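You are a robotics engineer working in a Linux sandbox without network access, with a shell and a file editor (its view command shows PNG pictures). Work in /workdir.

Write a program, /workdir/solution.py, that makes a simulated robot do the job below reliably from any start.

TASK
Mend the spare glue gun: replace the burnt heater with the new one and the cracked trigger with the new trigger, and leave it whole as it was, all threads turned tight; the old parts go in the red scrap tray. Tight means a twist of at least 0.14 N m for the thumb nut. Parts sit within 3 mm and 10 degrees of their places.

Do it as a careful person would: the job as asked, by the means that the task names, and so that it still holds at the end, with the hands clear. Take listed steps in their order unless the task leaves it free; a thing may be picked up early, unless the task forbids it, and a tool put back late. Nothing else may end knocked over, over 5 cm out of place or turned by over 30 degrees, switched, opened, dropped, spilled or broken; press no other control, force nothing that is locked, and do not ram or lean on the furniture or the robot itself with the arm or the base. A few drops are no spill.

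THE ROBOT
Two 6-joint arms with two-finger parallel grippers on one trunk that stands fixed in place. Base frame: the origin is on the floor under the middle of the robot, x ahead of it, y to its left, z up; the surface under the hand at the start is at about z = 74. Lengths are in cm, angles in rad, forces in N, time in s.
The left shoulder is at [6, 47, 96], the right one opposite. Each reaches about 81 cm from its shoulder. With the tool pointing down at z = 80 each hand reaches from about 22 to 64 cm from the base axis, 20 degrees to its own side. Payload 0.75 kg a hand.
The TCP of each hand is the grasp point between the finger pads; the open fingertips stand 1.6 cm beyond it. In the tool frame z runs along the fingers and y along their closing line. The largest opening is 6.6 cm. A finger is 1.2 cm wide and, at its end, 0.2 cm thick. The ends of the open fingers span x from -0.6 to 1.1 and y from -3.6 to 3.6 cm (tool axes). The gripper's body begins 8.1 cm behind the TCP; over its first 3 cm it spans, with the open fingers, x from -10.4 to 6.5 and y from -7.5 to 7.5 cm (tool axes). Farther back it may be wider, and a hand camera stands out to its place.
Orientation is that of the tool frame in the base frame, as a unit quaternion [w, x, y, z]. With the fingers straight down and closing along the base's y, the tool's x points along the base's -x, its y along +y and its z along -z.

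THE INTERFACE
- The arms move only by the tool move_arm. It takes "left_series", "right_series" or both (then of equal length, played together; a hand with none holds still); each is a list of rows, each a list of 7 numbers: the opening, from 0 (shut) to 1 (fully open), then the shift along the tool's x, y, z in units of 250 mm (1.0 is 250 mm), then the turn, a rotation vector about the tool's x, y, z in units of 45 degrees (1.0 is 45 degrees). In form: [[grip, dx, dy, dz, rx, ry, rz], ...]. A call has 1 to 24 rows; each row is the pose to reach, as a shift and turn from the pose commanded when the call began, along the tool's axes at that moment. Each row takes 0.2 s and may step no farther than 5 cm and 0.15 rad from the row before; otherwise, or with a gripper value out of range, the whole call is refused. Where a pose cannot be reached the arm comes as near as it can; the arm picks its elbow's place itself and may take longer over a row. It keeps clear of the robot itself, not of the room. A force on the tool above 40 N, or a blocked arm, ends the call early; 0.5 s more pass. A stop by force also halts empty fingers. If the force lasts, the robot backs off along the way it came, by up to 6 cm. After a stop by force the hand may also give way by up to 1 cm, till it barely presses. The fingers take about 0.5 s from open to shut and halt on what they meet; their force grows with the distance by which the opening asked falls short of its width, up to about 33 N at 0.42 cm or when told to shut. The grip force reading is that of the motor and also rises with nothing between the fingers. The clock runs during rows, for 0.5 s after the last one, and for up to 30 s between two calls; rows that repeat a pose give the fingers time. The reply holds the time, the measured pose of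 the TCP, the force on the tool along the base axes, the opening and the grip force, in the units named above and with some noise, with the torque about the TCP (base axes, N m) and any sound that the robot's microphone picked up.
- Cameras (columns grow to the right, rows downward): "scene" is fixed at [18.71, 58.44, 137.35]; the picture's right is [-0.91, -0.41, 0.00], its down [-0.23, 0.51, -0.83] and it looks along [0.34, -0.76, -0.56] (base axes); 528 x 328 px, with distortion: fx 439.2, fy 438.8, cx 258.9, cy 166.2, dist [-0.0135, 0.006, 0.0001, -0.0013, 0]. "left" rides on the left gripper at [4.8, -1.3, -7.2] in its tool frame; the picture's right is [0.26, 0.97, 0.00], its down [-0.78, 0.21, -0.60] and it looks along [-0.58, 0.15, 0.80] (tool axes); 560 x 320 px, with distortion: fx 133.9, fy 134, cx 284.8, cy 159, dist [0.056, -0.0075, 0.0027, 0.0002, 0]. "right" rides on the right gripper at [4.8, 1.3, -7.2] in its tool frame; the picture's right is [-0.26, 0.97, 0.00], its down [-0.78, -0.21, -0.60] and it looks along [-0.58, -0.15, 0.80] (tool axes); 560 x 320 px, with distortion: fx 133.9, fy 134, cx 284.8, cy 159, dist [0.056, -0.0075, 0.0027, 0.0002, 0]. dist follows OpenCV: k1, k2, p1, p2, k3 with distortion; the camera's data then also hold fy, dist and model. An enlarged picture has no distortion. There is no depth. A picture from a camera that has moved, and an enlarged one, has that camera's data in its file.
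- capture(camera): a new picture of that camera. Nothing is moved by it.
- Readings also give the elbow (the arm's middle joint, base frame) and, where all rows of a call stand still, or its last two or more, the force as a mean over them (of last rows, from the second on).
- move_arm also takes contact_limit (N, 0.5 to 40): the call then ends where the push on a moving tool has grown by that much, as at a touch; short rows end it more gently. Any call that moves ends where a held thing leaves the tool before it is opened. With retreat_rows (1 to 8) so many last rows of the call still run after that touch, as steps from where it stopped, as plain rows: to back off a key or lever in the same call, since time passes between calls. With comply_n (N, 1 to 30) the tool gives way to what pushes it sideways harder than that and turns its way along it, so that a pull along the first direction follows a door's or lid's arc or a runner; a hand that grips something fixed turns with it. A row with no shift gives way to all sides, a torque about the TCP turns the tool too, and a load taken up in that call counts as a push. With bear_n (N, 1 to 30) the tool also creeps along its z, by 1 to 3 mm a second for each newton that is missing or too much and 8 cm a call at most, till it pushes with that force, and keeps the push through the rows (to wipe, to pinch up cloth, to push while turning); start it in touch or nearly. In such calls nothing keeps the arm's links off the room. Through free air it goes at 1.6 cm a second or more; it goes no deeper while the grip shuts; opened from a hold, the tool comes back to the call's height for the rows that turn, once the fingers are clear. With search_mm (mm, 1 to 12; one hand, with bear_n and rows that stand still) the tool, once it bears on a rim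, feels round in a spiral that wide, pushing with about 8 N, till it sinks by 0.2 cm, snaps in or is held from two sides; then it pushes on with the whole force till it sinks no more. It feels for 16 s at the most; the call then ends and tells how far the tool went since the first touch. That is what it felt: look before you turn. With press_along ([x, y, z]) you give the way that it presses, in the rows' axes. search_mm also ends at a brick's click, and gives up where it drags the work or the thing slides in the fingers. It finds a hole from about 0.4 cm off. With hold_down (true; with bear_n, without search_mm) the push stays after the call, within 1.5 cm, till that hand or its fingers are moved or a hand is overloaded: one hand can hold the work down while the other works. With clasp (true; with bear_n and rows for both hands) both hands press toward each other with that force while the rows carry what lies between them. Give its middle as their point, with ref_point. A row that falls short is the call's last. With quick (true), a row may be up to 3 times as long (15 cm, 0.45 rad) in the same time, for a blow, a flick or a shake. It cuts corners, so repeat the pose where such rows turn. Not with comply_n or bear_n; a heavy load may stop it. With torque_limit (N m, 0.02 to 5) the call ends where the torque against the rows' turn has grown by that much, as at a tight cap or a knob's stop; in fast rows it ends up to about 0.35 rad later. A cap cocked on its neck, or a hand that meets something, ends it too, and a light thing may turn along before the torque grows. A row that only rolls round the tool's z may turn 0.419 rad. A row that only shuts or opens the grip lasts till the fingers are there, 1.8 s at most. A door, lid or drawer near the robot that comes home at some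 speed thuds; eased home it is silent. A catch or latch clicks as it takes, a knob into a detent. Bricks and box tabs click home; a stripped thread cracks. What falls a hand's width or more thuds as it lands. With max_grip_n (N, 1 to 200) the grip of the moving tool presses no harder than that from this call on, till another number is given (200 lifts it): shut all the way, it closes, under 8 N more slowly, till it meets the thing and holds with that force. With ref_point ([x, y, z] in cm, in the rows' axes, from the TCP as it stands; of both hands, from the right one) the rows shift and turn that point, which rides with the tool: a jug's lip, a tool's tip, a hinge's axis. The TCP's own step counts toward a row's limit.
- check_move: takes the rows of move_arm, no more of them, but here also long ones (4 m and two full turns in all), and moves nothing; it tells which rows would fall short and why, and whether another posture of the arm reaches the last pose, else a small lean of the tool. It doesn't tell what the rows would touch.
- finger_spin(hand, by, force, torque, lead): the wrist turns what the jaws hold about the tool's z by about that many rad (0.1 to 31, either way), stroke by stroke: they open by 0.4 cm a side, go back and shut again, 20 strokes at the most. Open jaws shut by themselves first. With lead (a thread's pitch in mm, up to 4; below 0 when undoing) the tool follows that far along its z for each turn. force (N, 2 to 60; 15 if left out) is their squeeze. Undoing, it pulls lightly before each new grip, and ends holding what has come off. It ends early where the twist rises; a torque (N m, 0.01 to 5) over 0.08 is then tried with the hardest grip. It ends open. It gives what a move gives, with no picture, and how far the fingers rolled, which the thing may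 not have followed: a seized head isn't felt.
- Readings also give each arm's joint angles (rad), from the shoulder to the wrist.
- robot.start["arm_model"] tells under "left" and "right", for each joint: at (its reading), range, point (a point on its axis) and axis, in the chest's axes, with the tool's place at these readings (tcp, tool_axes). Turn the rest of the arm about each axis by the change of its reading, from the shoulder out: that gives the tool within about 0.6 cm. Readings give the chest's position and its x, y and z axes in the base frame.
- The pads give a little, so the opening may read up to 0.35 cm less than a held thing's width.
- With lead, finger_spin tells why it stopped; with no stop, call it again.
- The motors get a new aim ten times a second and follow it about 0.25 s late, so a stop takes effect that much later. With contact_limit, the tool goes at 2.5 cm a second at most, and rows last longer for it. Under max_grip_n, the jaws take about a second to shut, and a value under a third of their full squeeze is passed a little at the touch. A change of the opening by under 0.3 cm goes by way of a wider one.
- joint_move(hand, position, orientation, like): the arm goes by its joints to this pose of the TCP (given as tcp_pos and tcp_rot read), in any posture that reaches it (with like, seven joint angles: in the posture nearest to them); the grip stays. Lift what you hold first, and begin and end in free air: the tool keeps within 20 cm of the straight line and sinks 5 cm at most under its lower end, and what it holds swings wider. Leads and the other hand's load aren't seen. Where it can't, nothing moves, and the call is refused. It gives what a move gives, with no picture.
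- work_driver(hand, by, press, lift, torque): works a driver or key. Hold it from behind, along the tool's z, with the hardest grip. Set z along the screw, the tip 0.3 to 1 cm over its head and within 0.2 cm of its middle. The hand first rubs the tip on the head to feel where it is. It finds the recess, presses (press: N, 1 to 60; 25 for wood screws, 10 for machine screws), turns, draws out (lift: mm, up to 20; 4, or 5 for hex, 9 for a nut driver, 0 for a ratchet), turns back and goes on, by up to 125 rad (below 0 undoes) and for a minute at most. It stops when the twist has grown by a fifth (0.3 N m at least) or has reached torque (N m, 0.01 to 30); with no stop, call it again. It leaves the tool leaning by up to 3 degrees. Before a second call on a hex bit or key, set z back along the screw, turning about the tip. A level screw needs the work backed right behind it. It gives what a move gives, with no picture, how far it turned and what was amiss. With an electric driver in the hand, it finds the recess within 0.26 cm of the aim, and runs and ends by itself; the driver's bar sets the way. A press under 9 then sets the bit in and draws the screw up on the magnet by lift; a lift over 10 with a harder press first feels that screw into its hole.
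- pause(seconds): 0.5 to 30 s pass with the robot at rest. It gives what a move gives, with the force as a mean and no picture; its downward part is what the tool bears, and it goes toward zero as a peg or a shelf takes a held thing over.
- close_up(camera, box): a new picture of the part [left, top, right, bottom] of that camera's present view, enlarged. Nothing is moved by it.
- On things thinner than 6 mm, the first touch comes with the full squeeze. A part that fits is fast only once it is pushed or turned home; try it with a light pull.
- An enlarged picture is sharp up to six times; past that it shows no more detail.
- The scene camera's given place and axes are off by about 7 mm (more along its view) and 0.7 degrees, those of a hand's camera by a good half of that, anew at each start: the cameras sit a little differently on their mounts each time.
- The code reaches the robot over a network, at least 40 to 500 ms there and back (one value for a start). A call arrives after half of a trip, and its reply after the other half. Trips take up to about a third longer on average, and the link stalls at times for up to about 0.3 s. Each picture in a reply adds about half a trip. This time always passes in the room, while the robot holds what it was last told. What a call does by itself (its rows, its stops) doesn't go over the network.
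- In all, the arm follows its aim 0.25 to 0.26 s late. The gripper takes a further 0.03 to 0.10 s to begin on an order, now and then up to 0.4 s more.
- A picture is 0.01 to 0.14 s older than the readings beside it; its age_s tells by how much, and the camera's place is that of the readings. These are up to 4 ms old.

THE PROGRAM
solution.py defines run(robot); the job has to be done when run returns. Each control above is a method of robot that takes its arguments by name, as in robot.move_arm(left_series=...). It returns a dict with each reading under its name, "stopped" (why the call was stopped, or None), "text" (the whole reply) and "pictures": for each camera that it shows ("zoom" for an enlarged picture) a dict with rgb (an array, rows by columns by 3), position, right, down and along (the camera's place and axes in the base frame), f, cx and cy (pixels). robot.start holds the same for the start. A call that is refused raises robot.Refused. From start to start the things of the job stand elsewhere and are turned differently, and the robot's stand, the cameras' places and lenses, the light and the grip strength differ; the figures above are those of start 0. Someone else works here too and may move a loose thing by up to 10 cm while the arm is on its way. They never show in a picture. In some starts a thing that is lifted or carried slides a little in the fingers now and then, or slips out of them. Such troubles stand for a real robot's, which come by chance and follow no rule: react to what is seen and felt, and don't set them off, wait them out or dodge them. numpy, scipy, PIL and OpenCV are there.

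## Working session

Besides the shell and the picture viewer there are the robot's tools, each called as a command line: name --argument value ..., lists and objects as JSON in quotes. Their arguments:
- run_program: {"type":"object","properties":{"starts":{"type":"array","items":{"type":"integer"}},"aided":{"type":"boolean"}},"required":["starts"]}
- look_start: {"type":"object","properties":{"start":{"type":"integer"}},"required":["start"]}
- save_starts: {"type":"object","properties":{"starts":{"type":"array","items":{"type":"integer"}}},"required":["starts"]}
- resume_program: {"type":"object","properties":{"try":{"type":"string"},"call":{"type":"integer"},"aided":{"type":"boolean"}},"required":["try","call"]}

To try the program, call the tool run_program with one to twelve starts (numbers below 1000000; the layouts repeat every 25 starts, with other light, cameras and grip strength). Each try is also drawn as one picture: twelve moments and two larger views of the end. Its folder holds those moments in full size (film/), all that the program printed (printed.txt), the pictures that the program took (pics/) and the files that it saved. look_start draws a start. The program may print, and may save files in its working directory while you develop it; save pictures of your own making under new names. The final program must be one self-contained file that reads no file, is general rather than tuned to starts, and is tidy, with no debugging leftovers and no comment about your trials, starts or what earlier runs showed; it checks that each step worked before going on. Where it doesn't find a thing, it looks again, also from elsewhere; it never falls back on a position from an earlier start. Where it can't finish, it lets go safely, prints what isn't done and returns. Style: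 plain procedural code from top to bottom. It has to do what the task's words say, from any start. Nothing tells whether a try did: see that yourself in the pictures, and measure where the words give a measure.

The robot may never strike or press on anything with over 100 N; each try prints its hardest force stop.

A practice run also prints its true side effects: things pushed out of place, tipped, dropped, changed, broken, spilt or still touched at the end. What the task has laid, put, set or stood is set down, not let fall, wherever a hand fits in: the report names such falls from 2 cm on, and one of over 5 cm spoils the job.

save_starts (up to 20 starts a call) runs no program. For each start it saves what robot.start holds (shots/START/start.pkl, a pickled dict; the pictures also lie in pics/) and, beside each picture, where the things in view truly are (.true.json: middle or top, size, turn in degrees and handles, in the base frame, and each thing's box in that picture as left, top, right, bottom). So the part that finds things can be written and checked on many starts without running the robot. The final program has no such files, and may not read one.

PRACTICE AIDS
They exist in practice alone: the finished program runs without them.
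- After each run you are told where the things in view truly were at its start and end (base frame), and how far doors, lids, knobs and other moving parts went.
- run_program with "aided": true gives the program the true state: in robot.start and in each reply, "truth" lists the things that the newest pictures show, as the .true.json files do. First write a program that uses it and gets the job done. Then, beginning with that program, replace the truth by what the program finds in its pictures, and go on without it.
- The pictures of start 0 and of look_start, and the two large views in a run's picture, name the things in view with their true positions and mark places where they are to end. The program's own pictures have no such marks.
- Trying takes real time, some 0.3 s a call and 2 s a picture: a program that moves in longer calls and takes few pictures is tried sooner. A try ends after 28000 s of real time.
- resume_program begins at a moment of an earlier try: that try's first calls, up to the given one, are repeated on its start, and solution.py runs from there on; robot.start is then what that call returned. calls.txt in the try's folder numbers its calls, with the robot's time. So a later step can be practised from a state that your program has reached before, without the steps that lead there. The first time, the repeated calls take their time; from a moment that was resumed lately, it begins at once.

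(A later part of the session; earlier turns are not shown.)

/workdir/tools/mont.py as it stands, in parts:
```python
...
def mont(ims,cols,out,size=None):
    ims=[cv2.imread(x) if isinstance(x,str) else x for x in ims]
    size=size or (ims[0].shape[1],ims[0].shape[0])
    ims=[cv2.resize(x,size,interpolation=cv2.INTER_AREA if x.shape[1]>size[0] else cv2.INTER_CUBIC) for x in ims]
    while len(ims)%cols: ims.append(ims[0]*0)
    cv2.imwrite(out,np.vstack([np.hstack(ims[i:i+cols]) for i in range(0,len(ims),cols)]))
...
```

```bash
cd /workdir && cat src/e_job.py tools/dev.py tools/ba.py tools/mont.py solution.py
```

```text
# ---------------------------------------------------------------- looking at the gun

def heading(degrees):
    return np.array([np.cos(np.radians(degrees)), np.sin(np.radians(degrees)), 0])


def distance(hand, point):
    return norm((np.asarray(point) - hand["points"][1])[:2])


def study_gun(hand, job):
    """Looks at the gun from several sides and corrects the hand's readings by what it sees."""
    G, views = job["gun"], []
    way = bearing(hand, G[:3, 3])
    middle = G[:3, 3] + heading(way) * min(0, 55 - distance(hand, G[:3, 3]))
    for out, up, yaw, lean in ((0, 14, 0, 0), (0, 14, 120, 0), (4, 10, 50, 20), (4, 10, -50, 20), (0, 14, -120, 0), (0, 9, 0, 0)):
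        target = pose(middle + out * heading(way) + (0, 0, up), tool_down(way + yaw, lean, way))
        if margin(hand, target) < 0:
            continue
        travel(hand, target)
        if not views and not find_mount(hand):
            raise Trouble("the %s camera doesn't show the fingers" % hand["name"])
        pic = close_view(hand, apply(G, level(OUTLINE, 2)))
        seen, score = fit([pic], job["gun shape"], G, (1, 1, 1, 3, 3, 3), 2.0, 6)
        seen, score = fit([pic], job["gun shape"], seen, (1, 1, 1, 3, 3, 3), 0.4, 1)
        print("   view", ps(seen), round(score, 2))
        if score > 0.6:
            G = seen
            views.append((hand["joints"], inv(pic["pose"]) @ seen))
    if len(views) < 3:
        raise Trouble("the %s camera doesn't show the gun well" % hand["name"])
    G, spread = true_up(hand, views, G)
    print("   trued", ps(G), spread, np.degrees(hand["offsets"]).round(2), ps(hand["mount"]))
    if any(other["trued"] for other in job["hands"]):
        hand["base"] = job["gun"] @ inv(G)
        locate(hand, hand["read"])
    else:
        job["gun"] = G
    hand["trued"] = True


# ---------------------------------------------------------------- thumb nuts

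def nut_grip(foot, yaw, lean):
    """The tool's pose on a nut whose underside is at this point."""
    return pose(foot + np.array([0, 0, 0.38 + 0.2 * np.sin(np.radians(lean))]), tool_down(yaw, lean, yaw)) @ pose((-0.5 if lean else 0, 0, -TIP))


def nut_stroke(hand, foot):
    """The least lean with which the hand can turn a nut there, and how far it turns to either side (degrees)."""
    for lean, sweep in ((0, 150), (10, 75), (15, 70), (20, 65), (25, 60), (25, 50), (30, 45), (30, 35)):
        if all(margin(hand, nut_grip(foot, bearing(hand, foot) + turn, lean)) > 0 for turn in (-sweep, sweep)):
            return lean, sweep
    return None


def turn_about(hand, point, angle, lean, rise=0.0, **options):
    """Turns the tool about the upright line through a point (degrees, anticlockwise from above)."""
    if not lean:
        count = int(abs(angle) / 23.2) + 1
        return play(hand, [hand["aim"] @ flat(yaw=-angle * (k + 1) / count) for k in range(count)], **options)
    count = int(abs(angle) / 7.9) + 1
    shares = np.arange(1, count + 1) / count
    options["bearing_down"] = not rise
    return follow(hand, [pose((0, 0, rise * min(1, 4 * s))) @ about(point, rot([0, 0, np.radians(angle * s)])) @ hand["at"] for s in shares], **options)


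def see_nut(hand, job, stud, height):
    """Looks at the gun round a stud. Returns the height of the nut on it, and how well the nut was seen."""
    G = job["gun"]
    nut = pose((*stud, height))
    pic = close_view(hand, around(apply(G, nut[:3, 3]), 4.5))
    seen, score = fit([pic], join(COVER, SHELL), G, (0.3, 0.3, 0.1, 0.3, 0.3, 0.5), 0.4, 0, [(NUT, G @ nut)])
    if score > 0.6:
        job["gun"] = G = seen
    nut, nut_score = fit([pic], NUT, G @ nut, (0.02, 0.02, 0.3, 0.1, 0.1, 0.1), reach=14)
    print("   gun", ps(seen), round(score, 2), "nut", (inv(G) @ nut)[:3, 3], round(nut_score, 2))
    return (inv(G) @ nut)[2, 3], nut_score


def raised(M, height):
    return pose((0, 0, height)) @ M


def undo_nut(hand, job, stud):
    """Turns a nut off its stud and lifts it."""
    height, spare, turned = NUT_SEAT, 0, 0
    foot = apply(job["gun"], (*stud, height))
    (lean, sweep), way = nut_stroke(hand, foot), bearing(hand, foot)
    ask_opening(hand, 3.2)
    travel(hand, raised(nut_grip(foot, way - sweep, lean), 5))
    reach_pose(hand, raised(nut_grip(foot, way - sweep, lean), 2), 0.12, 2)
    for stroke in range(60):
        t = time.time()
        height, score = see_nut(hand, job, stud, height)
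        foot = apply(job["gun"], (*stud, height))
        grip = nut_grip(foot, way - sweep, lean)
        err = lambda yaw: (hand['at'][:3, 3] - nut_grip(foot, yaw, lean)[:3, 3]).round(2)
        miss = hand["at"][:3, 3] - grip[:3, 3]
        if norm(miss[:2]) > 0.2 or abs(miss[2]) > 0.2:
            reach_pose(hand, grip, 0.13, 3, 0.7)
        e0 = err(way - sweep)
        ask_opening(hand, 0)
        reply = turn_about(hand, foot, 2 * sweep, lean, max_grip_n=20 if stroke < 2 else 10)
        turned += 2 * sweep
        print(stroke, turned, miss.round(2), e0, err(way + sweep), hand["opening"], round(time.time() - t), hand["robot"].clock)
        spare += 2 * sweep if height > 3.34 else 0
        if spare >= 300:
            move(hand, raised(hand["at"], 2.5), 0.5)
            return
        ask_opening(hand, 3.2)
        turn_about(hand, foot, -2 * sweep, lean, 0.1)
    raise Trouble("a nut doesn't come off")
"""development harness: loads the sources, counts calls, logs pictures"""
import sys,pickle,glob,json,time,os
sys.path.insert(0,'/workdir/tools')
exec(open('/workdir/tools/ba.py').read())
for _f in sorted(glob.glob('/workdir/src/[c-y]_*.py')): exec(compile(open(_f).read(),_f,'exec'))
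PICS=[]
_placed=placed
def placed(hand,pic):
    pic=_placed(hand,pic); pic['hand']=hand['name']; pic['opening']=hand['opening']; PICS.append(pic); return pic
def dump(state=None):
    pickle.dump([{k:v for k,v in p.items() if k!='tones'} for p in PICS],open('pics.pkl','wb'))
    if state is not None: pickle.dump(strip(state),open('state.pkl','wb'))
def strip(s):
    if isinstance(s,dict): return {k:strip(v) for k,v in s.items() if k not in('robot','tones')}
    if isinstance(s,(list,tuple)): return type(s)(strip(v) for v in s)
    return s
def brief(r):
    return ' | '.join(l for l in r['text'].split('\n') if not l.startswith(('left_','right_','chest')) and 'joints allow' not in l)
def ps(M): return f"{M[:3,3].round(2)} rv{np.degrees(rotvec(M)).round(1)}"
def lastrun(k=-1): return sorted(glob.glob('/workdir/runs/*'),key=lambda d:int(os.path.basename(d).split('_')[0]))[k]
def show(pic,items,scale=1,**kw):
    V=inv(pic['pose']); return draw(pic,[(s,V@M) for s,M in items],scale,[pic['fingers']],**kw)
class Proxy:
    def __init__(s,robot,base=0,loud=False): s._r=robot; s.n=base; s.start=robot.start; s.Refused=robot.Refused; s.loud=loud; s.clock=0; s.last=None
    def __getattr__(s,k):
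        f=getattr(s._r,k)
        def g(**kw):
            s.n+=1
            t=time.time(); c=s.clock; r=f(**kw); s.clock=r.get('clock',s.clock); s.last=r
            open('times.txt','a').write(f'{s.n} {k} sim {s.clock-c:.1f} real {time.time()-t:.1f} at {time.time()%10000:.0f} open {r.get("right_opening")}\n')
            if 'clock' in r:
                b=brief(r)
                if '|' in b or r['stopped']: print(f'   [{s.n}]',k,b,'STOP:' if r['stopped'] else '',r['stopped'] or '')
            return r
        return g
def ckpt(robot,name,state):
    pickle.dump(strip(state),open(f'ck_{name}.pkl','wb')); print(f'## checkpoint {name} at call {robot.n}, t={robot.clock}')
def restore(robot,run,name):
    st=pickle.load(open(glob.glob(f'/workdir/runs/{run}*/ck_{name}.pkl')[0],'rb'))
    for h in st['H'].values(): h['robot']=robot
    return st
"""development: bundle adjustment of shape parameters"""
import sys,pickle,glob,json
sys.path.insert(0,'/workdir/tools')
exec(open('/workdir/src/a_geom.py').read()); exec(open('/workdir/src/b_fit.py').read())
from mont import mont
def q2R(q): return Rotation.from_quat([q[1],q[2],q[3],q[0]]).as_matrix()
def camT(p):
    R=np.array([p['right'],p['down'],p['along']],float).T
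    u,_,v=np.linalg.svd(R); return pose(p['position'],u@v)
def toolT(r,h): return pose(r[h+'_tcp_pos'],q2R(r[h+'_tcp_rot']))
def dT(x): return pose(x[:3],rot(x[3:6]))
def draw(pic,items,scale=2,blockers=(),gamma=.7,crop=None,spacing=4):
    im=(255*(pic['rgb'][:,:,::-1]/255.)**gamma).astype('u1')
    im=cv2.resize(im,None,fx=scale,fy=scale,interpolation=cv2.INTER_CUBIC)
    cols=[(255,0,255),(255,255,0),(0,255,255),(0,0,255),(255,128,0),(255,255,255)]
    for k,(sh,M) in enumerate(items):
        bl=list(blockers)+[apply(m,s['tris']) for j,(s,m) in enumerate(items) if j!=k]
        if not len(sh['edges']): continue
        i,s=edge_samples(pic,sh,M,bl,spacing)
        uv=pixels(pic,apply(M,edge_points(sh,i,s)[0]))
        for u,v in (uv+.5)*scale-.5: cv2.circle(im,(int(round(u*16)),int(round(v*16))),12,cols[k%6],-1,cv2.LINE_AA,4)
    if crop: im=im[int(crop[1]*scale):int(crop[3]*scale),int(crop[0]*scale):int(crop[2]*scale)]
    return im
def adjust(build,par,free,views,poses,schedule=((14,5),(8,3),(5,1.5),(3,1),(3,.8)),prior=None,psig=.15,verbose=True,spacing=5):
    """build(par)->dict of shapes; views: list of (pic,[(shape name, fn(poses)->M, [pose keys])]); poses: dict key->4x4 (right perturbed)
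    prior: dict key->(M0,sigmas)"""
    idx=[(k,j) for k in free for j in range(np.size(par[k]))]
    par={k:np.array(v,float) for k,v in par.items()}; par0={k:v.copy() for k,v in par.items()}
    keys=list(poses); n=len(idx)+6*len(keys); prior=prior or {}
    for reach,width in schedule:
        S=build(par); obs=[]
        dS=[]
        for k,j in idx:
            q={a:b.copy() for a,b in par.items()}; q[k].reshape(-1)[j]+=1e-4; dS.append(build(q))
        for pic,items in views:
            Ms=[fn(poses) for _,fn,_ in items]
            for a,(name,fn,pk) in enumerate(items):
                sh=S[name] if isinstance(name,str) else name
                if not len(sh['edges']) or pk is None: continue
                bl=[apply(Ms[b],(S[it[0]] if isinstance(it[0],str) else it[0])['tris']) for b,it in enumerate(items) if b!=a]
                i,s=edge_samples(pic,sh,Ms[a],bl,spacing)
                if len(i)<3: continue
                P,al=edge_points(sh,i,s); uv,nr=edge_normals(pic,Ms[a],P,al)
                pl,w=edge_peaks(pic,uv,nr,reach)
                J=np.zeros((len(i),n))
                if isinstance(name,str):
                  for c,d in enumerate(dS):
                    Pd=edge_points(d[name],i,s)[0]
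                    if np.any(Pd!=P): J[:,c]=((pixels(pic,apply(Ms[a],Pd))-uv)*nr).sum(1)/1e-4
                for key in pk:
                    for j in range(6):
                        q=dict(poses); q[key]=poses[key]@dT(np.eye(6)[j]*1e-5)
                        J[:,len(idx)+6*keys.index(key)+j]=((pixels(pic,apply(fn(q),P))-uv)*nr).sum(1)/1e-5
                obs.append((J,pl,w))
        J=np.vstack([o[0] for o in obs]); pl=np.vstack([o[1] for o in obs]); w=np.vstack([o[2] for o in obs])
        x=np.zeros(n); H0=np.zeros(n); x0=np.zeros(n)
        for c,(k,j) in enumerate(idx): H0[c]=1/psig**2; x0[c]=par0[k].reshape(-1)[j]-par[k].reshape(-1)[j]
        for c,key in enumerate(keys):
            sl=slice(len(idx)+6*c,len(idx)+6*c+6)
            if key in prior:
                M0,sg=prior[key]; D=inv(poses[key])@M0; x0[sl]=np.r_[D[:3,3],rotvec(D)]; H0[sl]=1/np.array(sg)**2
            else: H0[sl]=[1,1,1,100,100,100]
        for it in range(8):
            m,v=nearest_peak(pl,w,J@x,width*(1.6 if it<3 else 1))
            W=v/width**2/2; H=J.T@(J*W[:,None])+np.diag(H0)
            x+=np.linalg.solve(H,J.T@(W*m)+H0*(x0-x))
        for c,(k,j) in enumerate(idx): par[k].reshape(-1)[j]+=x[c]
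        for c,key in enumerate(keys): poses[key]=poses[key]@dT(x[len(idx)+6*c:][:6])
        if verbose: print('reach',reach,'n',len(m),'vote %.2f'%v.mean(),'rms %.2f'%np.sqrt((v*m*m).sum()/v.sum()))
    sd=np.sqrt(np.diag(inv(H))); sds={}
    for c,(k,j) in enumerate(idx): sds.setdefault(k,[]).append(sd[c])
    if verbose:
        for k in free: print(f"  {k}={np.round(par[k],3).tolist()}, #sd {np.max(sds[k]):.3f}")
    return par,poses
def ortho(p,M,z,x0,x1,y0,y1,ppc=50,grid=True,gamma=.75):
    """M: frame in camera axes"""
    xs=x0+(np.arange(int((x1-x0)*ppc))+.5)/ppc; ys=y1-(np.arange(int((y1-y0)*ppc))+.5)/ppc
    X,Y=np.meshgrid(xs,ys); uv=pixels(p,apply(M,np.stack([X,Y,X*0+z],-1)))
    im=cv2.remap(np.ascontiguousarray(p['rgb'][:,:,::-1]),uv[...,0].astype('f4'),uv[...,1].astype('f4'),cv2.INTER_CUBIC)
    im=(255*(im/255.)**gamma).astype('u1')
    if grid:
        for x in range(int(np.ceil(x0)),int(np.floor(x1))+1):
            u=int((x-x0)*ppc); cv2.putText(im,str(x),(u-4,10),0,.35,(255,255,0),1)
            for y in range(int(np.ceil(y0)),int(np.floor(y1))+1): cv2.drawMarker(im,(u,int((y1-y)*ppc)),(255,255,0),0,5,1)
        for y in range(int(np.ceil(y0)),int(np.floor(y1))+1): cv2.putText(im,str(y),(0,int((y1-y)*ppc)+3),0,.35,(255,255,0),1)
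    return im
def back(p,M,uv,axis,val):
    """pixel onto the plane axis=val of frame M (in camera axes)"""
    C=inv(M); d=C[:3,:3]@[(uv[0]-p['cx'])/p['f'],(uv[1]-p['cy'])/p['f'],1]
    return C[:3,3]+d*(val-C[axis,3])/d[axis]
def tri(obs):
    A=np.zeros((3,3));b=np.zeros(3)
    for p,M,uv in obs:
        C=inv(M); d=unit(C[:3,:3]@[(uv[0]-p['cx'])/p['f'],(uv[1]-p['cy'])/p['f'],1]); Q=np.eye(3)-np.outer(d,d); A+=Q;b+=Q@C[:3,3]
    return np.linalg.solve(A,b)
np.set_printoptions(suppress=True,precision=3,linewidth=170)
import cv2,glob,numpy as np,sys
def mont(ims,cols,out,size=None):
    ims=[cv2.imread(x) if isinstance(x,str) else x for x in ims]
    size=size or (ims[0].shape[1],ims[0].shape[0])
    ims=[cv2.resize(x,size,interpolation=cv2.INTER_AREA if x.shape[1]>size[0] else cv2.INTER_CUBIC) for x in ims]
    while len(ims)%cols: ims.append(ims[0]*0)
    cv2.imwrite(out,np.vstack([np.hstack(ims[i:i+cols]) for i in range(0,len(ims),cols)]))
if __name__=='__main__':
    mont(sys.argv[2:],int(sys.argv[1]),'/workdir/view/a.png')
exec(open('/workdir/tools/dev.py').read())
def tr(r,names=('glue gun body','glue gun cover','burnt heater','cracked trigger')):
    return ' '.join(f"{t['name'][-6:]}{t['centre']}/{t['yaw']}/{t['tilt']}" for t in r.get('truth',[]) if t['name'] in names and 'centre' in t)
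def run(robot):
    robot=Proxy(robot,153)
    job=restore(robot,'015_start0','parked0'); H=job['H']; L,R=H['left'],H['right']; job['hands']=[L,R]
    for h in (L,R): h['lead']=LEAD.copy(); h['way']=np.zeros(6)
    try:
        G=job['gun']; T=G@pose((4.4,-.5,2.2+TIP),tool_down(101.5))
        if margin(R,T)<margin(R,T@flat(yaw=180)): T=T@flat(yaw=180)
        ask_opening(R,5.6); travel(R,raised(T,5)); 
        def err(U): return ((R['at'][:3,3]-U[:3,3])*10).round(1), np.degrees(rotvec(R['at']@inv(U))).round(1)
        for z in (3.5,2.5,1.5): glide(R,raised(T,z)); print(z,err(raised(T,z)))
        p=close_view(R,apply(G,level(OUTLINE,2))); G2,sc=fit([p],join(COVER,SHELL),G,(.3,.3,.1,.3,.3,.5),.4,0); print(ps(G),ps(G2),sc)
        T=G2@inv(G)@T; G=G2; job['gun']=G
        for z in (.7,0): glide(R,raised(T,z)); print(z,err(raised(T,z)))
        set_opening(R,0,max_grip_n=15); print('cover',R['opening'],err(T))
        T=R['at']
        for z in (.3,.7,1.2,1.8,2.5,3.2):
            glide(R,raised(T,z),False,True); print(z,err(raised(T,z)))
        close_view(R,apply(G,level(OUTLINE,2))); print(tr(robot.last))
        glide(R,raised(T,6)); P=pose((30.5+.4-T[0,3],6.5-.4-T[1,3],-1.3))@T; job['cover']=P@inv(T)@G
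        travel(R,raised(P,7)); glide(R,raised(P,2)); glide(R,raised(P,.6)); glide(R,raised(P,-.2),False); print(err(P)); set_opening(R,5.6); glide(R,raised(P,7))
        ask_opening(R,6.64)
        ckpt(robot,'open',job)
        def views(c,boxes,plan,tag):
            az=bearing(R,c)
            for out,side,up,yaw,lean in plan:
                U=pose(c+heading(az)*out+heading(az+90)*side+(0,0,up),tool_down(az+yaw,lean,az))
                k=0
                while margin(R,U)<0 and k<12: U=pose(-heading(az))@U; k+=1
                if k==12: continue
                travel(R,U)
                for b in boxes: close_view(R,b)['tag']=tag
        whole=apply(G,level(OUTLINE,1.5)); mech=apply(G,level(rect(-1.5,5,-3,6.5),1.5)); heat=apply(G,level(rect(-9.5,1.5,3,7),1.5))
        views(apply(G,(0.5,2.5,0)),[whole,mech,heat],[(0,0,9,0,0),(0,0,9,60,0),(0,0,9,120,0),(0,0,9,-60,0),(0,0,9,-120,0),(4,0,7,0,22),(4,0,7,60,22),(4,0,7,-60,22),(4,0,8,150,25),(4,0,8,-150,25),(8,3,9,0,30),(2,0,16,0,15)],'gun')
        print(tr(robot.last),[t['name'] for t in robot.last['truth']])
        for tag,c,r in (('trigger',(32.3+.4,-2.1-.4,76),4),('heater',(50.4+.4,-33-.4,76),5.5)):
            views(np.array(c),[around(c,r)],[(0,0,6,y,0) for y in (0,60,120,-60,-120)]+[(4,0,5,0,25),(0,0,12,0,-15),(-2,0,6,160,0)],tag)
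        c=(43.3+.4,-18.9-.4,76)
        views(np.array(c),[around(c,9)],[(0,0,12,y,0) for y in (0,100,-100)],'tray')
        ckpt(robot,'seen',job)
    finally: dump()
```

```bash
cd /workdir && cat src/a_geom.py src/b_fit.py tools/m_cover.py
```

```text
import cv2
import numpy as np
from scipy.optimize import least_squares
from scipy.spatial.transform import Rotation

# ---------------------------------------------------------------- poses (4 x 4 matrices, cm)

inv = np.linalg.inv
norm = np.linalg.norm


def pose(p=(0, 0, 0), R=np.eye(3)):
    M = np.eye(4)
    M[:3, :3], M[:3, 3] = R, p
    return M


def rot(v):
    return Rotation.from_rotvec(v).as_matrix()


def rotvec(R):
    return Rotation.from_matrix(R[:3, :3]).as_rotvec()


def flat(x=0.0, y=0.0, z=0.0, yaw=0.0):
    """A level pose; yaw is in degrees."""
    return pose((x, y, z), rot([0, 0, np.radians(yaw)]))


def yaw_of(M):
    return np.degrees(np.arctan2(M[1, 0] - M[0, 1], M[0, 0] + M[1, 1]))


def tilt_of(M):
    return np.degrees(np.arccos(np.clip(M[2, 2], -1, 1)))


def wrap(degrees):
    return (degrees + 180) % 360 - 180


def apply(M, points):
    return np.asarray(points, float) @ M[:3, :3].T + M[:3, 3]


def unit(v):
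    return v / np.maximum(norm(v, axis=-1, keepdims=True), 1e-12)


def about(point, R):
    """The turn R about a point."""
    point = np.asarray(point, float)
    return pose(point - R @ point, R)


# ---------------------------------------------------------------- shapes made of edges and faces

def ring(r, x=0.0, y=0.0, n=24):
    a = np.arange(n) * 2 * np.pi / n
    return np.c_[x + r * np.cos(a), y + r * np.sin(a)]


def rect(x0, x1, y0, y1):
    return np.array([[x0, y0], [x1, y0], [x1, y1], [x0, y1]], float)


def level(outline, z):
    return np.c_[np.asarray(outline, float), np.full(len(outline), float(z))]


def cross2(a, b):
    return a[..., 0] * b[..., 1] - a[..., 1] * b[..., 0]


def inset(outline, d):
    """An anticlockwise outline, moved inward by d."""
    p = np.asarray(outline, float)
    n = unit(np.roll(p, -1, 0) - p)[:, ::-1] * [-1, 1]
    m = np.roll(n, 1, 0)
    return p + d * (n + m) / (1 + (n * m).sum(1, keepdims=True))


def triangles_of(outline):
    """Index triples that tile an anticlockwise outline."""
    left, out = list(range(len(outline))), []
    while len(left) > 3:
        for k in range(len(left)):
            ear = [left[k - 1], left[k], left[(k + 1) % len(left)]]
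            t, rest = outline[ear], outline[[i for i in left if i not in ear]]
            inside = np.all([cross2(t[(j + 1) % 3] - t[j], rest - t[j]) > 1e-9 for j in range(3)], 0)
            if cross2(t[1] - t[0], t[2] - t[1]) >= 0 and not inside.any():
                break
        out.append(ear)
        left.pop(k)
    return out + [left]


def loft(*levels, skip=()):
    """A solid through anticlockwise outlines, lowest first. The outlines in skip give no edges.

    An edge row holds both ends, the normals of its two faces and whether it is sharp;
    an edge that is not sharp shows only where it lies on the silhouette."""
    P = np.array(levels, float)
    Q = np.roll(P, -1, 1)
    n = P.shape[1]
    side = unit(np.cross(Q[1:] - P[:-1], P[1:] - Q[:-1]))
    faces = np.concatenate([np.tile([0, 0, -1.0], (1, n, 1)), side, np.tile([0, 0, 1.0], (1, n, 1))])
    keep = [k for k in range(len(P)) if k not in skip]
    rims = np.concatenate([P, Q, faces[:-1], faces[1:]], 2)[keep].reshape(-1, 12)
    ribs = np.concatenate([P[:-1], P[1:], np.roll(side, 1, 1), side], 2).reshape(-1, 12)
    edges = np.vstack([rims, ribs])
    edges = np.c_[edges, (edges[:, 6:9] * edges[:, 9:12]).sum(1) < 0.8]
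    tris = [np.stack([P[:-1], Q[:-1], Q[1:]], 2).reshape(-1, 3, 3), np.stack([P[:-1], Q[1:], P[1:]], 2).reshape(-1, 3, 3),
            P[-1][triangles_of(P[-1, :, :2])], P[0][triangles_of(P[0, :, :2])][:, ::-1]]
    return {"edges": edges, "tris": np.vstack(tris)}


def prism(outline, z0, z1, skip=()):
    return loft(level(outline, z0), level(outline, z1), skip=skip)


def lathe(profile, x=0.0, y=0.0, n=24, skip=()):
    return loft(*[level(ring(r, x, y, n), z) for r, z in profile], skip=skip)


def mark(outline, z):
    """A closed line on a level face."""
    P = level(outline, z)
    return {"edges": np.c_[P, np.roll(P, -1, 0), np.tile([0, 0, 1, 0, 0, 1, 1], (len(P), 1))], "tris": np.zeros((0, 3, 3))}


def moved(shape, M):
    e, R = shape["edges"], M[:3, :3]
    edges = np.c_[apply(M, e[:, :3]), apply(M, e[:, 3:6]), e[:, 6:9] @ R.T, e[:, 9:12] @ R.T, e[:, 12]]
    tris = apply(M, shape["tris"])
    return {"edges": edges, "tris": tris if np.linalg.det(R) > 0 else tris[:, ::-1]}


def join(*shapes):
    return {key: np.vstack([s[key] for s in shapes]) for key in ("edges", "tris")}


def bulk(shape):
    """A shape that only hides others."""
    return {"edges": shape["edges"][:0], "tris": shape["tris"]}


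# ---------------------------------------------------------------- fitting shapes to pictures

def pixels(pic, points):
    """Where points, given in the camera's axes, lie in a picture."""
    depth = np.maximum(points[..., 2], 0.05)
    x, y = points[..., 0] / depth, points[..., 1] / depth
    if "dist" in pic:
        k1, k2, p1, p2, k3 = pic["dist"]
        r = np.minimum(x * x + y * y, 6.0)
        s = 1 + k1 * r + k2 * r * r + k3 * r ** 3
        x, y = x * s + 2 * p1 * x * y + p2 * (r + 2 * x * x), y * s + p1 * (r + 2 * y * y) + 2 * p2 * x * y
    return np.stack([pic["f"] * x + pic["cx"], pic.get("fy", pic["f"]) * y + pic["cy"]], -1)


def in_picture(pic, uv, margin=3):
    h, w = pic["rgb"].shape[:2]
    return (uv[..., 0] > margin) & (uv[..., 0] < w - 1 - margin) & (uv[..., 1] > margin) & (uv[..., 1] < h - 1 - margin)


def sample(image, uv):
    uv = uv.astype(np.float32)
    return cv2.remap(image, uv[..., 0], uv[..., 1], cv2.INTER_LINEAR, borderMode=cv2.BORDER_REPLICATE)


def tones(pic):
    """The picture as lightness, red against green, and yellow against blue."""
    if "tones" not in pic:
        rgb = cv2.GaussianBlur(pic["rgb"].astype(np.float32), (0, 0), 0.7)
        r, g, b = np.moveaxis(np.sqrt(rgb / 255 + 0.02), 2, 0)
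        pic["tones"] = np.dstack([(r + g + b) / 3, 1.5 * (r - g), 0.5 * (r + g) - b])
    return pic["tones"]


def hidden(points, tris, slack=0.04):
    """Which points (camera's axes) lie behind one of the triangles."""
    a, b, c = tris[:, 0], tris[:, 1], tris[:, 2]
    normal = unit(np.cross(b - a, c - a))
    offset = (normal * a).sum(1)
    front = offset < -1e-6
    a, b, c, normal, offset = a[front], b[front], c[front], normal[front], offset[front]
    rays = points.astype(np.float32)
    covered = rays @ normal.T.astype(np.float32) < (offset - slack).astype(np.float32)
    for p, q in ((a, b), (b, c), (c, a)):
        covered &= rays @ unit(np.cross(q, p)).T.astype(np.float32) >= 0
    return covered.any(1)


def edge_samples(pic, shape, M, blockers=(), spacing=5.0):
    """The visible edge points of a shape at pose M (camera's axes), as edge numbers and shares of their lengths."""
    e = moved(shape, M)["edges"]
    middle = (e[:, :3] + e[:, 3:6]) / 2
    f1, f2 = -(e[:, 6:9] * unit(middle)).sum(1), -(e[:, 9:12] * unit(middle)).sum(1)
    shows = np.where(e[:, 12] > 0, np.maximum(f1, f2) > 0.02, f1 * f2 < 0) & (np.minimum(e[:, 2], e[:, 5]) > 0.5)
    length = np.minimum(norm(pixels(pic, e[:, :3]) - pixels(pic, e[:, 3:6]), axis=1), 1500) * shows
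    count = np.diff(np.r_[0, np.round(np.cumsum(length) / spacing)]).astype(int)
    index = np.repeat(np.arange(len(e)), count)
    share = (np.arange(len(index)) - np.repeat(np.cumsum(count) - count, count) + 0.5) / count[index]
    points = e[index, :3] + share[:, None] * (e[index, 3:6] - e[index, :3])
    seen = in_picture(pic, pixels(pic, points))
    index, share, points = index[seen], share[seen], points[seen]
    outward = unit(e[index, 6:9] + e[index, 9:12])
    seen = ~hidden(points + 0.015 * outward, np.vstack([apply(M, shape["tris"]), *blockers]))
    return index[seen], share[seen]


def edge_points(shape, index, share):
    e = shape["edges"][index]
    return e[:, :3] + share[:, None] * (e[:, 3:6] - e[:, :3]), unit(e[:, 3:6] - e[:, :3])


def edge_normals(pic, M, points, along):
    uv = pixels(pic, apply(M, points))
    tangent = unit(pixels(pic, apply(M, points + 0.01 * along)) - uv)
    return uv, tangent[:, ::-1] * [-1, 1]


def edge_strength(pic, uv, normal, reach):
    """How sharply the picture changes across each edge point, at half-pixel steps to either side."""
    steps = np.arange(-2 * reach - 4, 2 * reach + 5) / 2
    line = uv[:, None] + steps[None, :, None] * normal[:, None]
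    tangent = normal[:, None, ::-1] * [1, -1]
    profile = sum(sample(tones(pic), line + k * tangent) for k in (-2, -1, 0, 1, 2)) / 5
    slope = profile[:, 4:] - profile[:, :-4]
    return norm(slope, axis=2) * in_picture(pic, line[:, 2:-2], 1), steps[2:-2]


def edge_peaks(pic, uv, normal, reach, most=4):
    """The places and weights of the strongest picture edges across each edge point."""
    strength, steps = edge_strength(pic, uv, normal, reach)
    before, here, after = strength[:, :-2], strength[:, 1:-1], strength[:, 2:]
    peak = np.where((here > before) & (here >= after) & (before > 0) & (after > 0), here, 0)
    place = steps[1:-1] + 0.25 * (before - after) / np.minimum(before - 2 * here + after, -1e-9)
    best = np.argsort(-peak, 1)[:, :most]
    peak, place = np.take_along_axis(peak, best, 1), np.take_along_axis(place, best, 1)
    weight = np.clip((peak - 0.008) / 0.04, 0, 1)
    return np.where(weight > 0, place, 99.0), weight


def nearest_peak(place, weight, shift, width):
    """For edge points that have shifted: the miss to the likeliest peak, and its robust weight."""
    miss = place - shift[:, None]
    vote = weight * np.exp(-0.5 * (miss / width) ** 2)
    best = vote.argmax(1)
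    rows = np.arange(len(best))
    return miss[rows, best], vote[rows, best]


def nudged(M, x):
    return M @ pose(x[:3], rot(x[3:]))


def slid(pic, M, points, along, span, turn):
    """The level shift and turn of pose M (camera's axes) that lays the edge points best on picture edges."""
    centre = points.mean(0)
    scale = pic["f"] / max(apply(M, centre)[2], 1.0)
    step = max(span / 12, 1.5 / scale)
    smooth = cv2.GaussianBlur(tones(pic), (0, 0), max(0.45 * step * scale, 0.5))
    gx, gy = [cv2.Sobel(smooth, cv2.CV_32F, *d) * (0.3 * max(step * scale, 2.0)) for d in ((1, 0), (0, 1))]
    grid = np.arange(-int(span / step), int(span / step) + 1) * step
    shifts = np.array([(x, y) for x in grid for y in grid])
    size = np.percentile(norm(points - centre, axis=1), 90)
    count = int(min(np.radians(turn) * size / step, 12))
    best = (-1, np.eye(4))
    for angle in np.arange(-count, count + 1) * np.radians(turn) / max(count, 1):
        turned = about(centre, rot([0, 0, angle]))
        uv, normal = edge_normals(pic, M, apply(turned, points), along @ turned[:3, :3].T)
        dx, dy = [(pixels(pic, apply(M @ pose(d) @ turned, points)) - uv) * 10 for d in ((0.1, 0, 0), (0, 0.1, 0))]
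        at = uv + shifts[:, :1, None] * dx + shifts[:, 1:, None] * dy
        normal = normal.astype(np.float32)
        across = norm(sample(gx, at) * normal[:, :1] + sample(gy, at) * normal[:, 1:], axis=2)
        score = (across / (across + 0.08) * in_picture(pic, at)).mean(1) * (1 - 0.08 * (shifts ** 2).sum(1) / span ** 2)
        if score.max() > best[0]:
            best = (score.max(), pose((*shifts[score.argmax()], 0)) @ turned)
    return best[1]


def fit(pics, shape, guess, spread, span=0.0, turn=0.0, others=(), reach=9):
    """The pose of a shape that suits the pictures best, and how well (0 to 1).

    spread: how far the guess may be off along and about its own axes (cm, degrees).
    span, turn: the range of a first level search. others: (shape, pose) pairs that may hide it."""
    M = guess
    sigma = np.r_[spread[:3], np.radians(spread[3:])]
    views = [inv(pic["pose"]) for pic in pics]
    blockers = [[pic["fingers"]] + [apply(V @ P, s["tris"]) for s, P in others] for pic, V in zip(pics, views)]
    if span:
        points, along = edge_points(shape, *edge_samples(pics[0], shape, views[0] @ M, blockers[0]))
        if len(points) < 12:
            return guess, 0.0
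        every = len(points) // 250 + 1
        M = guess = M @ slid(pics[0], views[0] @ M, points[::every], along[::every], span, turn)
    for stage, (reach, width) in enumerate(((reach, 0.4 * reach), (5, 2.0), (3, 1.2), (3, 0.9))):
        if stage in (0, 2):
            seen = [edge_points(shape, *edge_samples(pic, shape, V @ M, b, 4.0)) for pic, V, b in zip(pics, views, blockers)]
            if sum(len(points) for points, _ in seen) < 12:
                return guess, 0.0
        rows = []
        for pic, V, (points, along) in zip(pics, views, seen):
            if len(points):
                uv, normal = edge_normals(pic, V @ M, points, along)
                slopes = [((pixels(pic, apply(V @ nudged(M, d), points)) - uv) * normal).sum(1) for d in np.eye(6) * 1e-5]
                rows.append((np.array(slopes).T * 1e5, *edge_peaks(pic, uv, normal, reach)))
        J, place, weight = [np.vstack(column) for column in zip(*rows)]
        back = inv(M) @ guess
        back, x = np.r_[back[:3, 3], rotvec(back)], np.zeros(6)
        for k in range(8):
            miss, vote = nearest_peak(place, weight, J @ x, width * (1.6 if k < 3 else 1))
            trust = vote / (4 * width ** 2)
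            x += np.linalg.solve(J.T @ (J * trust[:, None]) + np.diag(sigma ** -2), J.T @ (trust * miss) + (back - x) / sigma ** 2)
        M = nudged(M, x)
    return M, float(vote.mean())


exec(open('/workdir/tools/ba.py').read())
L=pickle.load(open('/workdir/runs/005_start0/log.pkl','rb'))
L4=pickle.load(open('/workdir/runs/004_start0/log.pkl','rb'))
r=None
for h,z,c in L4:
    if 'zoom' in z['pictures']:
        if z['pictures']['zoom']['f']<300 and r['right_opening']>6: L.append((h,r,z['pictures']['zoom']))
    else: r=z
def finger():
    f=loft(level([[-2.5,.55],[1.59,.55],[1.64,2.51],[-2.5,2.51]],-4.0),level(rect(-.495,.495,0,.18),1.6),skip=(0,))
    return f
F=bulk(finger()); Fm=moved(F,np.diag([1,-1,1,1.]))
def build(q):
    o=q['out']; zt=q['zt']
    c=join(prism(o,1.45,zt,skip=(0,)),prism(o,0,1.45,skip=(1,)),mark(rect(*q['label']),zt+.01))
    R,zn,ch,rh=q['nut']
    nuts=join(*[join(lathe([(R,zt),(R,zn)],x,y,n=32,skip=(0,)),mark(ring(rh,x,y),zn)) for x,y in q['studs']])
    gx,gy,ga=q['grid']
    g=join(*[mark(rect(gx+5*i,gx+5*i+5,gy+5*j,gy+5*j+5),0) for i in range(-2,2) for j in range(-2,2) if (i+j)%2==0])
    return dict(cover=c,nuts=nuts)
out=np.array([(-8,3.55),(-6.2,2.45),(-2.1,2.4),(-1.1,.7),(1.75,.65),(3.25,-6.7),(4.05,-7.5),(7.0,-7.1),(7.5,-6.3),(5.8,2.2),(6.45,2.3),(6.95,3.1),(6.95,5.6),(6.1,6.4),(-6.1,6.5),(-8,5.4)])+[.25,.45]
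par=dict(out=out,zt=2.9,label=[-5.85+.25,-1.1+.25,3.6+.45,5.4+.45],nut=[1,4.1,.05,.25],studs=[[.75,6.15],[5.45,-4.45]],grid=[0,0,0])
G=flat(43.25,-.75,75.2,-90)
poses={};views=[];prior={}
S=build(par)
for k,(h,r,p) in enumerate(L):
    M=inv(camT(p))@G
    tool=inv(camT(p))@toolT(r,h)@pose((0,.3,.4) if h=='left' else (.25,-.15,.75))
    bl=[(F,lambda P,m=tool@pose((0,3.31,0)):m,None),(Fm,lambda P,m=tool@pose((0,-3.31,0)):m,None)]
    # coarse: shift search
    sh=join(S['cover'],S['nuts']); best=(-1,None)
    i,s=edge_samples(p,sh,M,[apply(fn(0),f['tris']) for f,fn,_ in bl],8); P,al=edge_points(sh,i,s)
    for yaw in (-4,-2,0,2,4):
      for dx in np.arange(-1.8,1.81,.2):
        for dy in np.arange(-1.8,1.81,.2):
            m=M@flat(dx,dy,0,yaw); uv,nr=edge_normals(p,m,P,al)
            sc=np.minimum(norm(sample(tones(p),(uv+3*nr)[None])-sample(tones(p),(uv-3*nr)[None]),axis=2),.15).mean()
            if sc>best[0]: best=(sc,m)
    poses[k]=best[1]; prior[k]=(best[1].copy(),[2,2,2,.1,.1,.1])
    views.append((p,[('cover',lambda P,k=k:P[k],[k]),('nuts',lambda P,k=k:P[k],[k])]+bl))
par,poses=adjust(build,par,[],views,poses,prior=prior,schedule=((10,4),(6,2)))
par,poses=adjust(build,par,['out','label','nut'],views,poses,prior=prior,schedule=((8,3),(5,1.5),(3,1),(3,.8),(3,.8)))
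pickle.dump((par,poses,L),open('/workdir/view/cover.pkl','wb'))
S=build(par)
mont([draw(p,[(S[n] if isinstance(n,str) else n,fn(poses)) for n,fn,_ in it],1) for p,it in [views[k] for k in (0,7,12,18,23,24,25,26,27)]],3,'/workdir/view/a.png')
for k,(h,r,p) in enumerate(L):
    Ct=G@inv(poses[k]); C=camT(p)
    print(k,h,'cam err',Ct[:3,3]-C[:3,3],np.degrees(rotvec(Ct@inv(C))).round(1),r[h+'_joint angles'])
```

```bash
cd /workdir && cat > /tmp/v1.py <<'E'
exec(open('/workdir/tools/dev.py').read())
P=pickle.load(open('/workdir/runs/017_start0/pics.pkl','rb'))
print([(i,p.get('tag'),p['rgb'].shape,round(p['f'])) for i,p in enumerate(P)])
g=[p for p in P if p.get('tag')=='gun']
gam=lambda p:(255*(p['rgb'][:,:,::-1]/255.)**.75).astype('u1')
mont([gam(p) for p in g[1::3]],3,'/workdir/view/a.png')
mont([gam(p) for p in P if p.get('tag')=='trigger'],3,'/workdir/view/b.png')
mont([gam(p) for p in P if p.get('tag')=='heater'],3,'/workdir/view/c.png')
E
python3 /tmp/v1.py; tail -5 runs/017_start0/printed.txt
```

```text
[(0, None, (318, 560, 3), 248), (1, None, (318, 560, 3), 260), (2, 'gun', (318, 560, 3), 268), (3, 'gun', (318, 560, 3), 397), (4, 'gun', (318, 560, 3), 765), (5, 'gun', (318, 560, 3), 330), (6, 'gun', (318, 560, 3), 649), (7, 'gun', (318, 560, 3), 613), (8, 'gun', (318, 560, 3), 328), (9, 'gun', (318, 560, 3), 402), (10, 'gun', (318, 560, 3), 537), (11, 'gun', (318, 560, 3), 329), (12, 'gun', (318, 560, 3), 412), (13, 'gun', (318, 560, 3), 586), (14, 'gun', (318, 560, 3), 284), (15, 'gun', (318, 560, 3), 687), (16, 'gun', (318, 560, 3), 377), (17, 'gun', (318, 560, 3), 198), (18, 'gun', (318, 560, 3), 401), (19, 'gun', (318, 560, 3), 478), (20, 'gun', (318, 560, 3), 280), (21, 'gun', (318, 560, 3), 316), (22, 'gun', (318, 560, 3), 402), (23, 'gun', (318, 560, 3),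 252), (24, 'gun', (318, 560, 3), 271), (25, 'gun', (318, 560, 3), 432), (26, 'gun', (318, 560, 3), 326), (27, 'gun', (318, 560, 3), 479), (28, 'gun', (318, 560, 3), 751), (29, 'gun', (318, 560, 3), 270), (30, 'gun', (318, 560, 3), 540), (31, 'gun', (318, 560, 3), 398), (32, 'gun', (318, 560, 3), 197), (33, 'gun', (318, 560, 3), 197), (34, 'gun', (318, 560, 3), 389), (35, 'gun', (318, 560, 3), 424), (36, 'gun', (318, 560, 3), 514), (37, 'gun', (318, 560, 3), 629), (38, 'trigger', (318, 560, 3), 785), (39, 'trigger', (318, 560, 3), 571), (40, 'trigger', (318, 560, 3), 575), (41, 'trigger', (318, 560, 3), 578), (42, 'trigger', (318, 560, 3), 575), (43, 'trigger', (318, 560, 3), 486), (44, 'trigger', (318, 560, 3), 803), (45, 'trigger', (318, 560, 3), 530), (46, 'heater', (318, 560, 3), 402), (47, 'heater', (318, 560, 3), 453), (48, 'heater', (318, 560, 3), 469), (49, 'heater', (318, 560, 3), 474), (50, 'heater', (318, 560, 3), 454), (51, 'heater', (318, 560, 3), 393), (52, 'heater', (318, 560, 3), 575), (53, 'heater', (318, 560, 3), 363), (54, 'tray', (318, 560, 3), 321), (55, 'tray', (318, 560, 3), 349), (56, 'tray', (318, 560, 3), 292)]
 cover[43.1, -1.0, 80.5]/-90.0/0 heater[48.1, 4.3, 76.5]/-90.0/0 rigger[43.1, -1.8, 76.4]/-89.0/3 n body[43.2, -0.8, 77.1]/-90.0/0
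(array([ 0.6, -0.2,  0.6]), array([-0.,  0.,  0.]))
## checkpoint open at call 176, t=368.9
 cover[31.0, 11.0, 76.0]/-90.0/0 heater[48.1, 4.3, 76.5]/-90.0/0 rigger[43.1, -1.8, 76.4]/-89.0/3 n body[43.2, -0.8, 77.1]/-90.0/0 ['new heater', 'new trigger', 'stick feeder', 'trigger link', 'glue gun cover', 'thumb nut', 'thumb nut', 'burnt heater', 'cracked trigger', 'red scrap tray', 'glue gun body', 'beige project board', 'glue gun leaflet', 'red scrap tray']
## checkpoint seen at call 262, t=446.0
```

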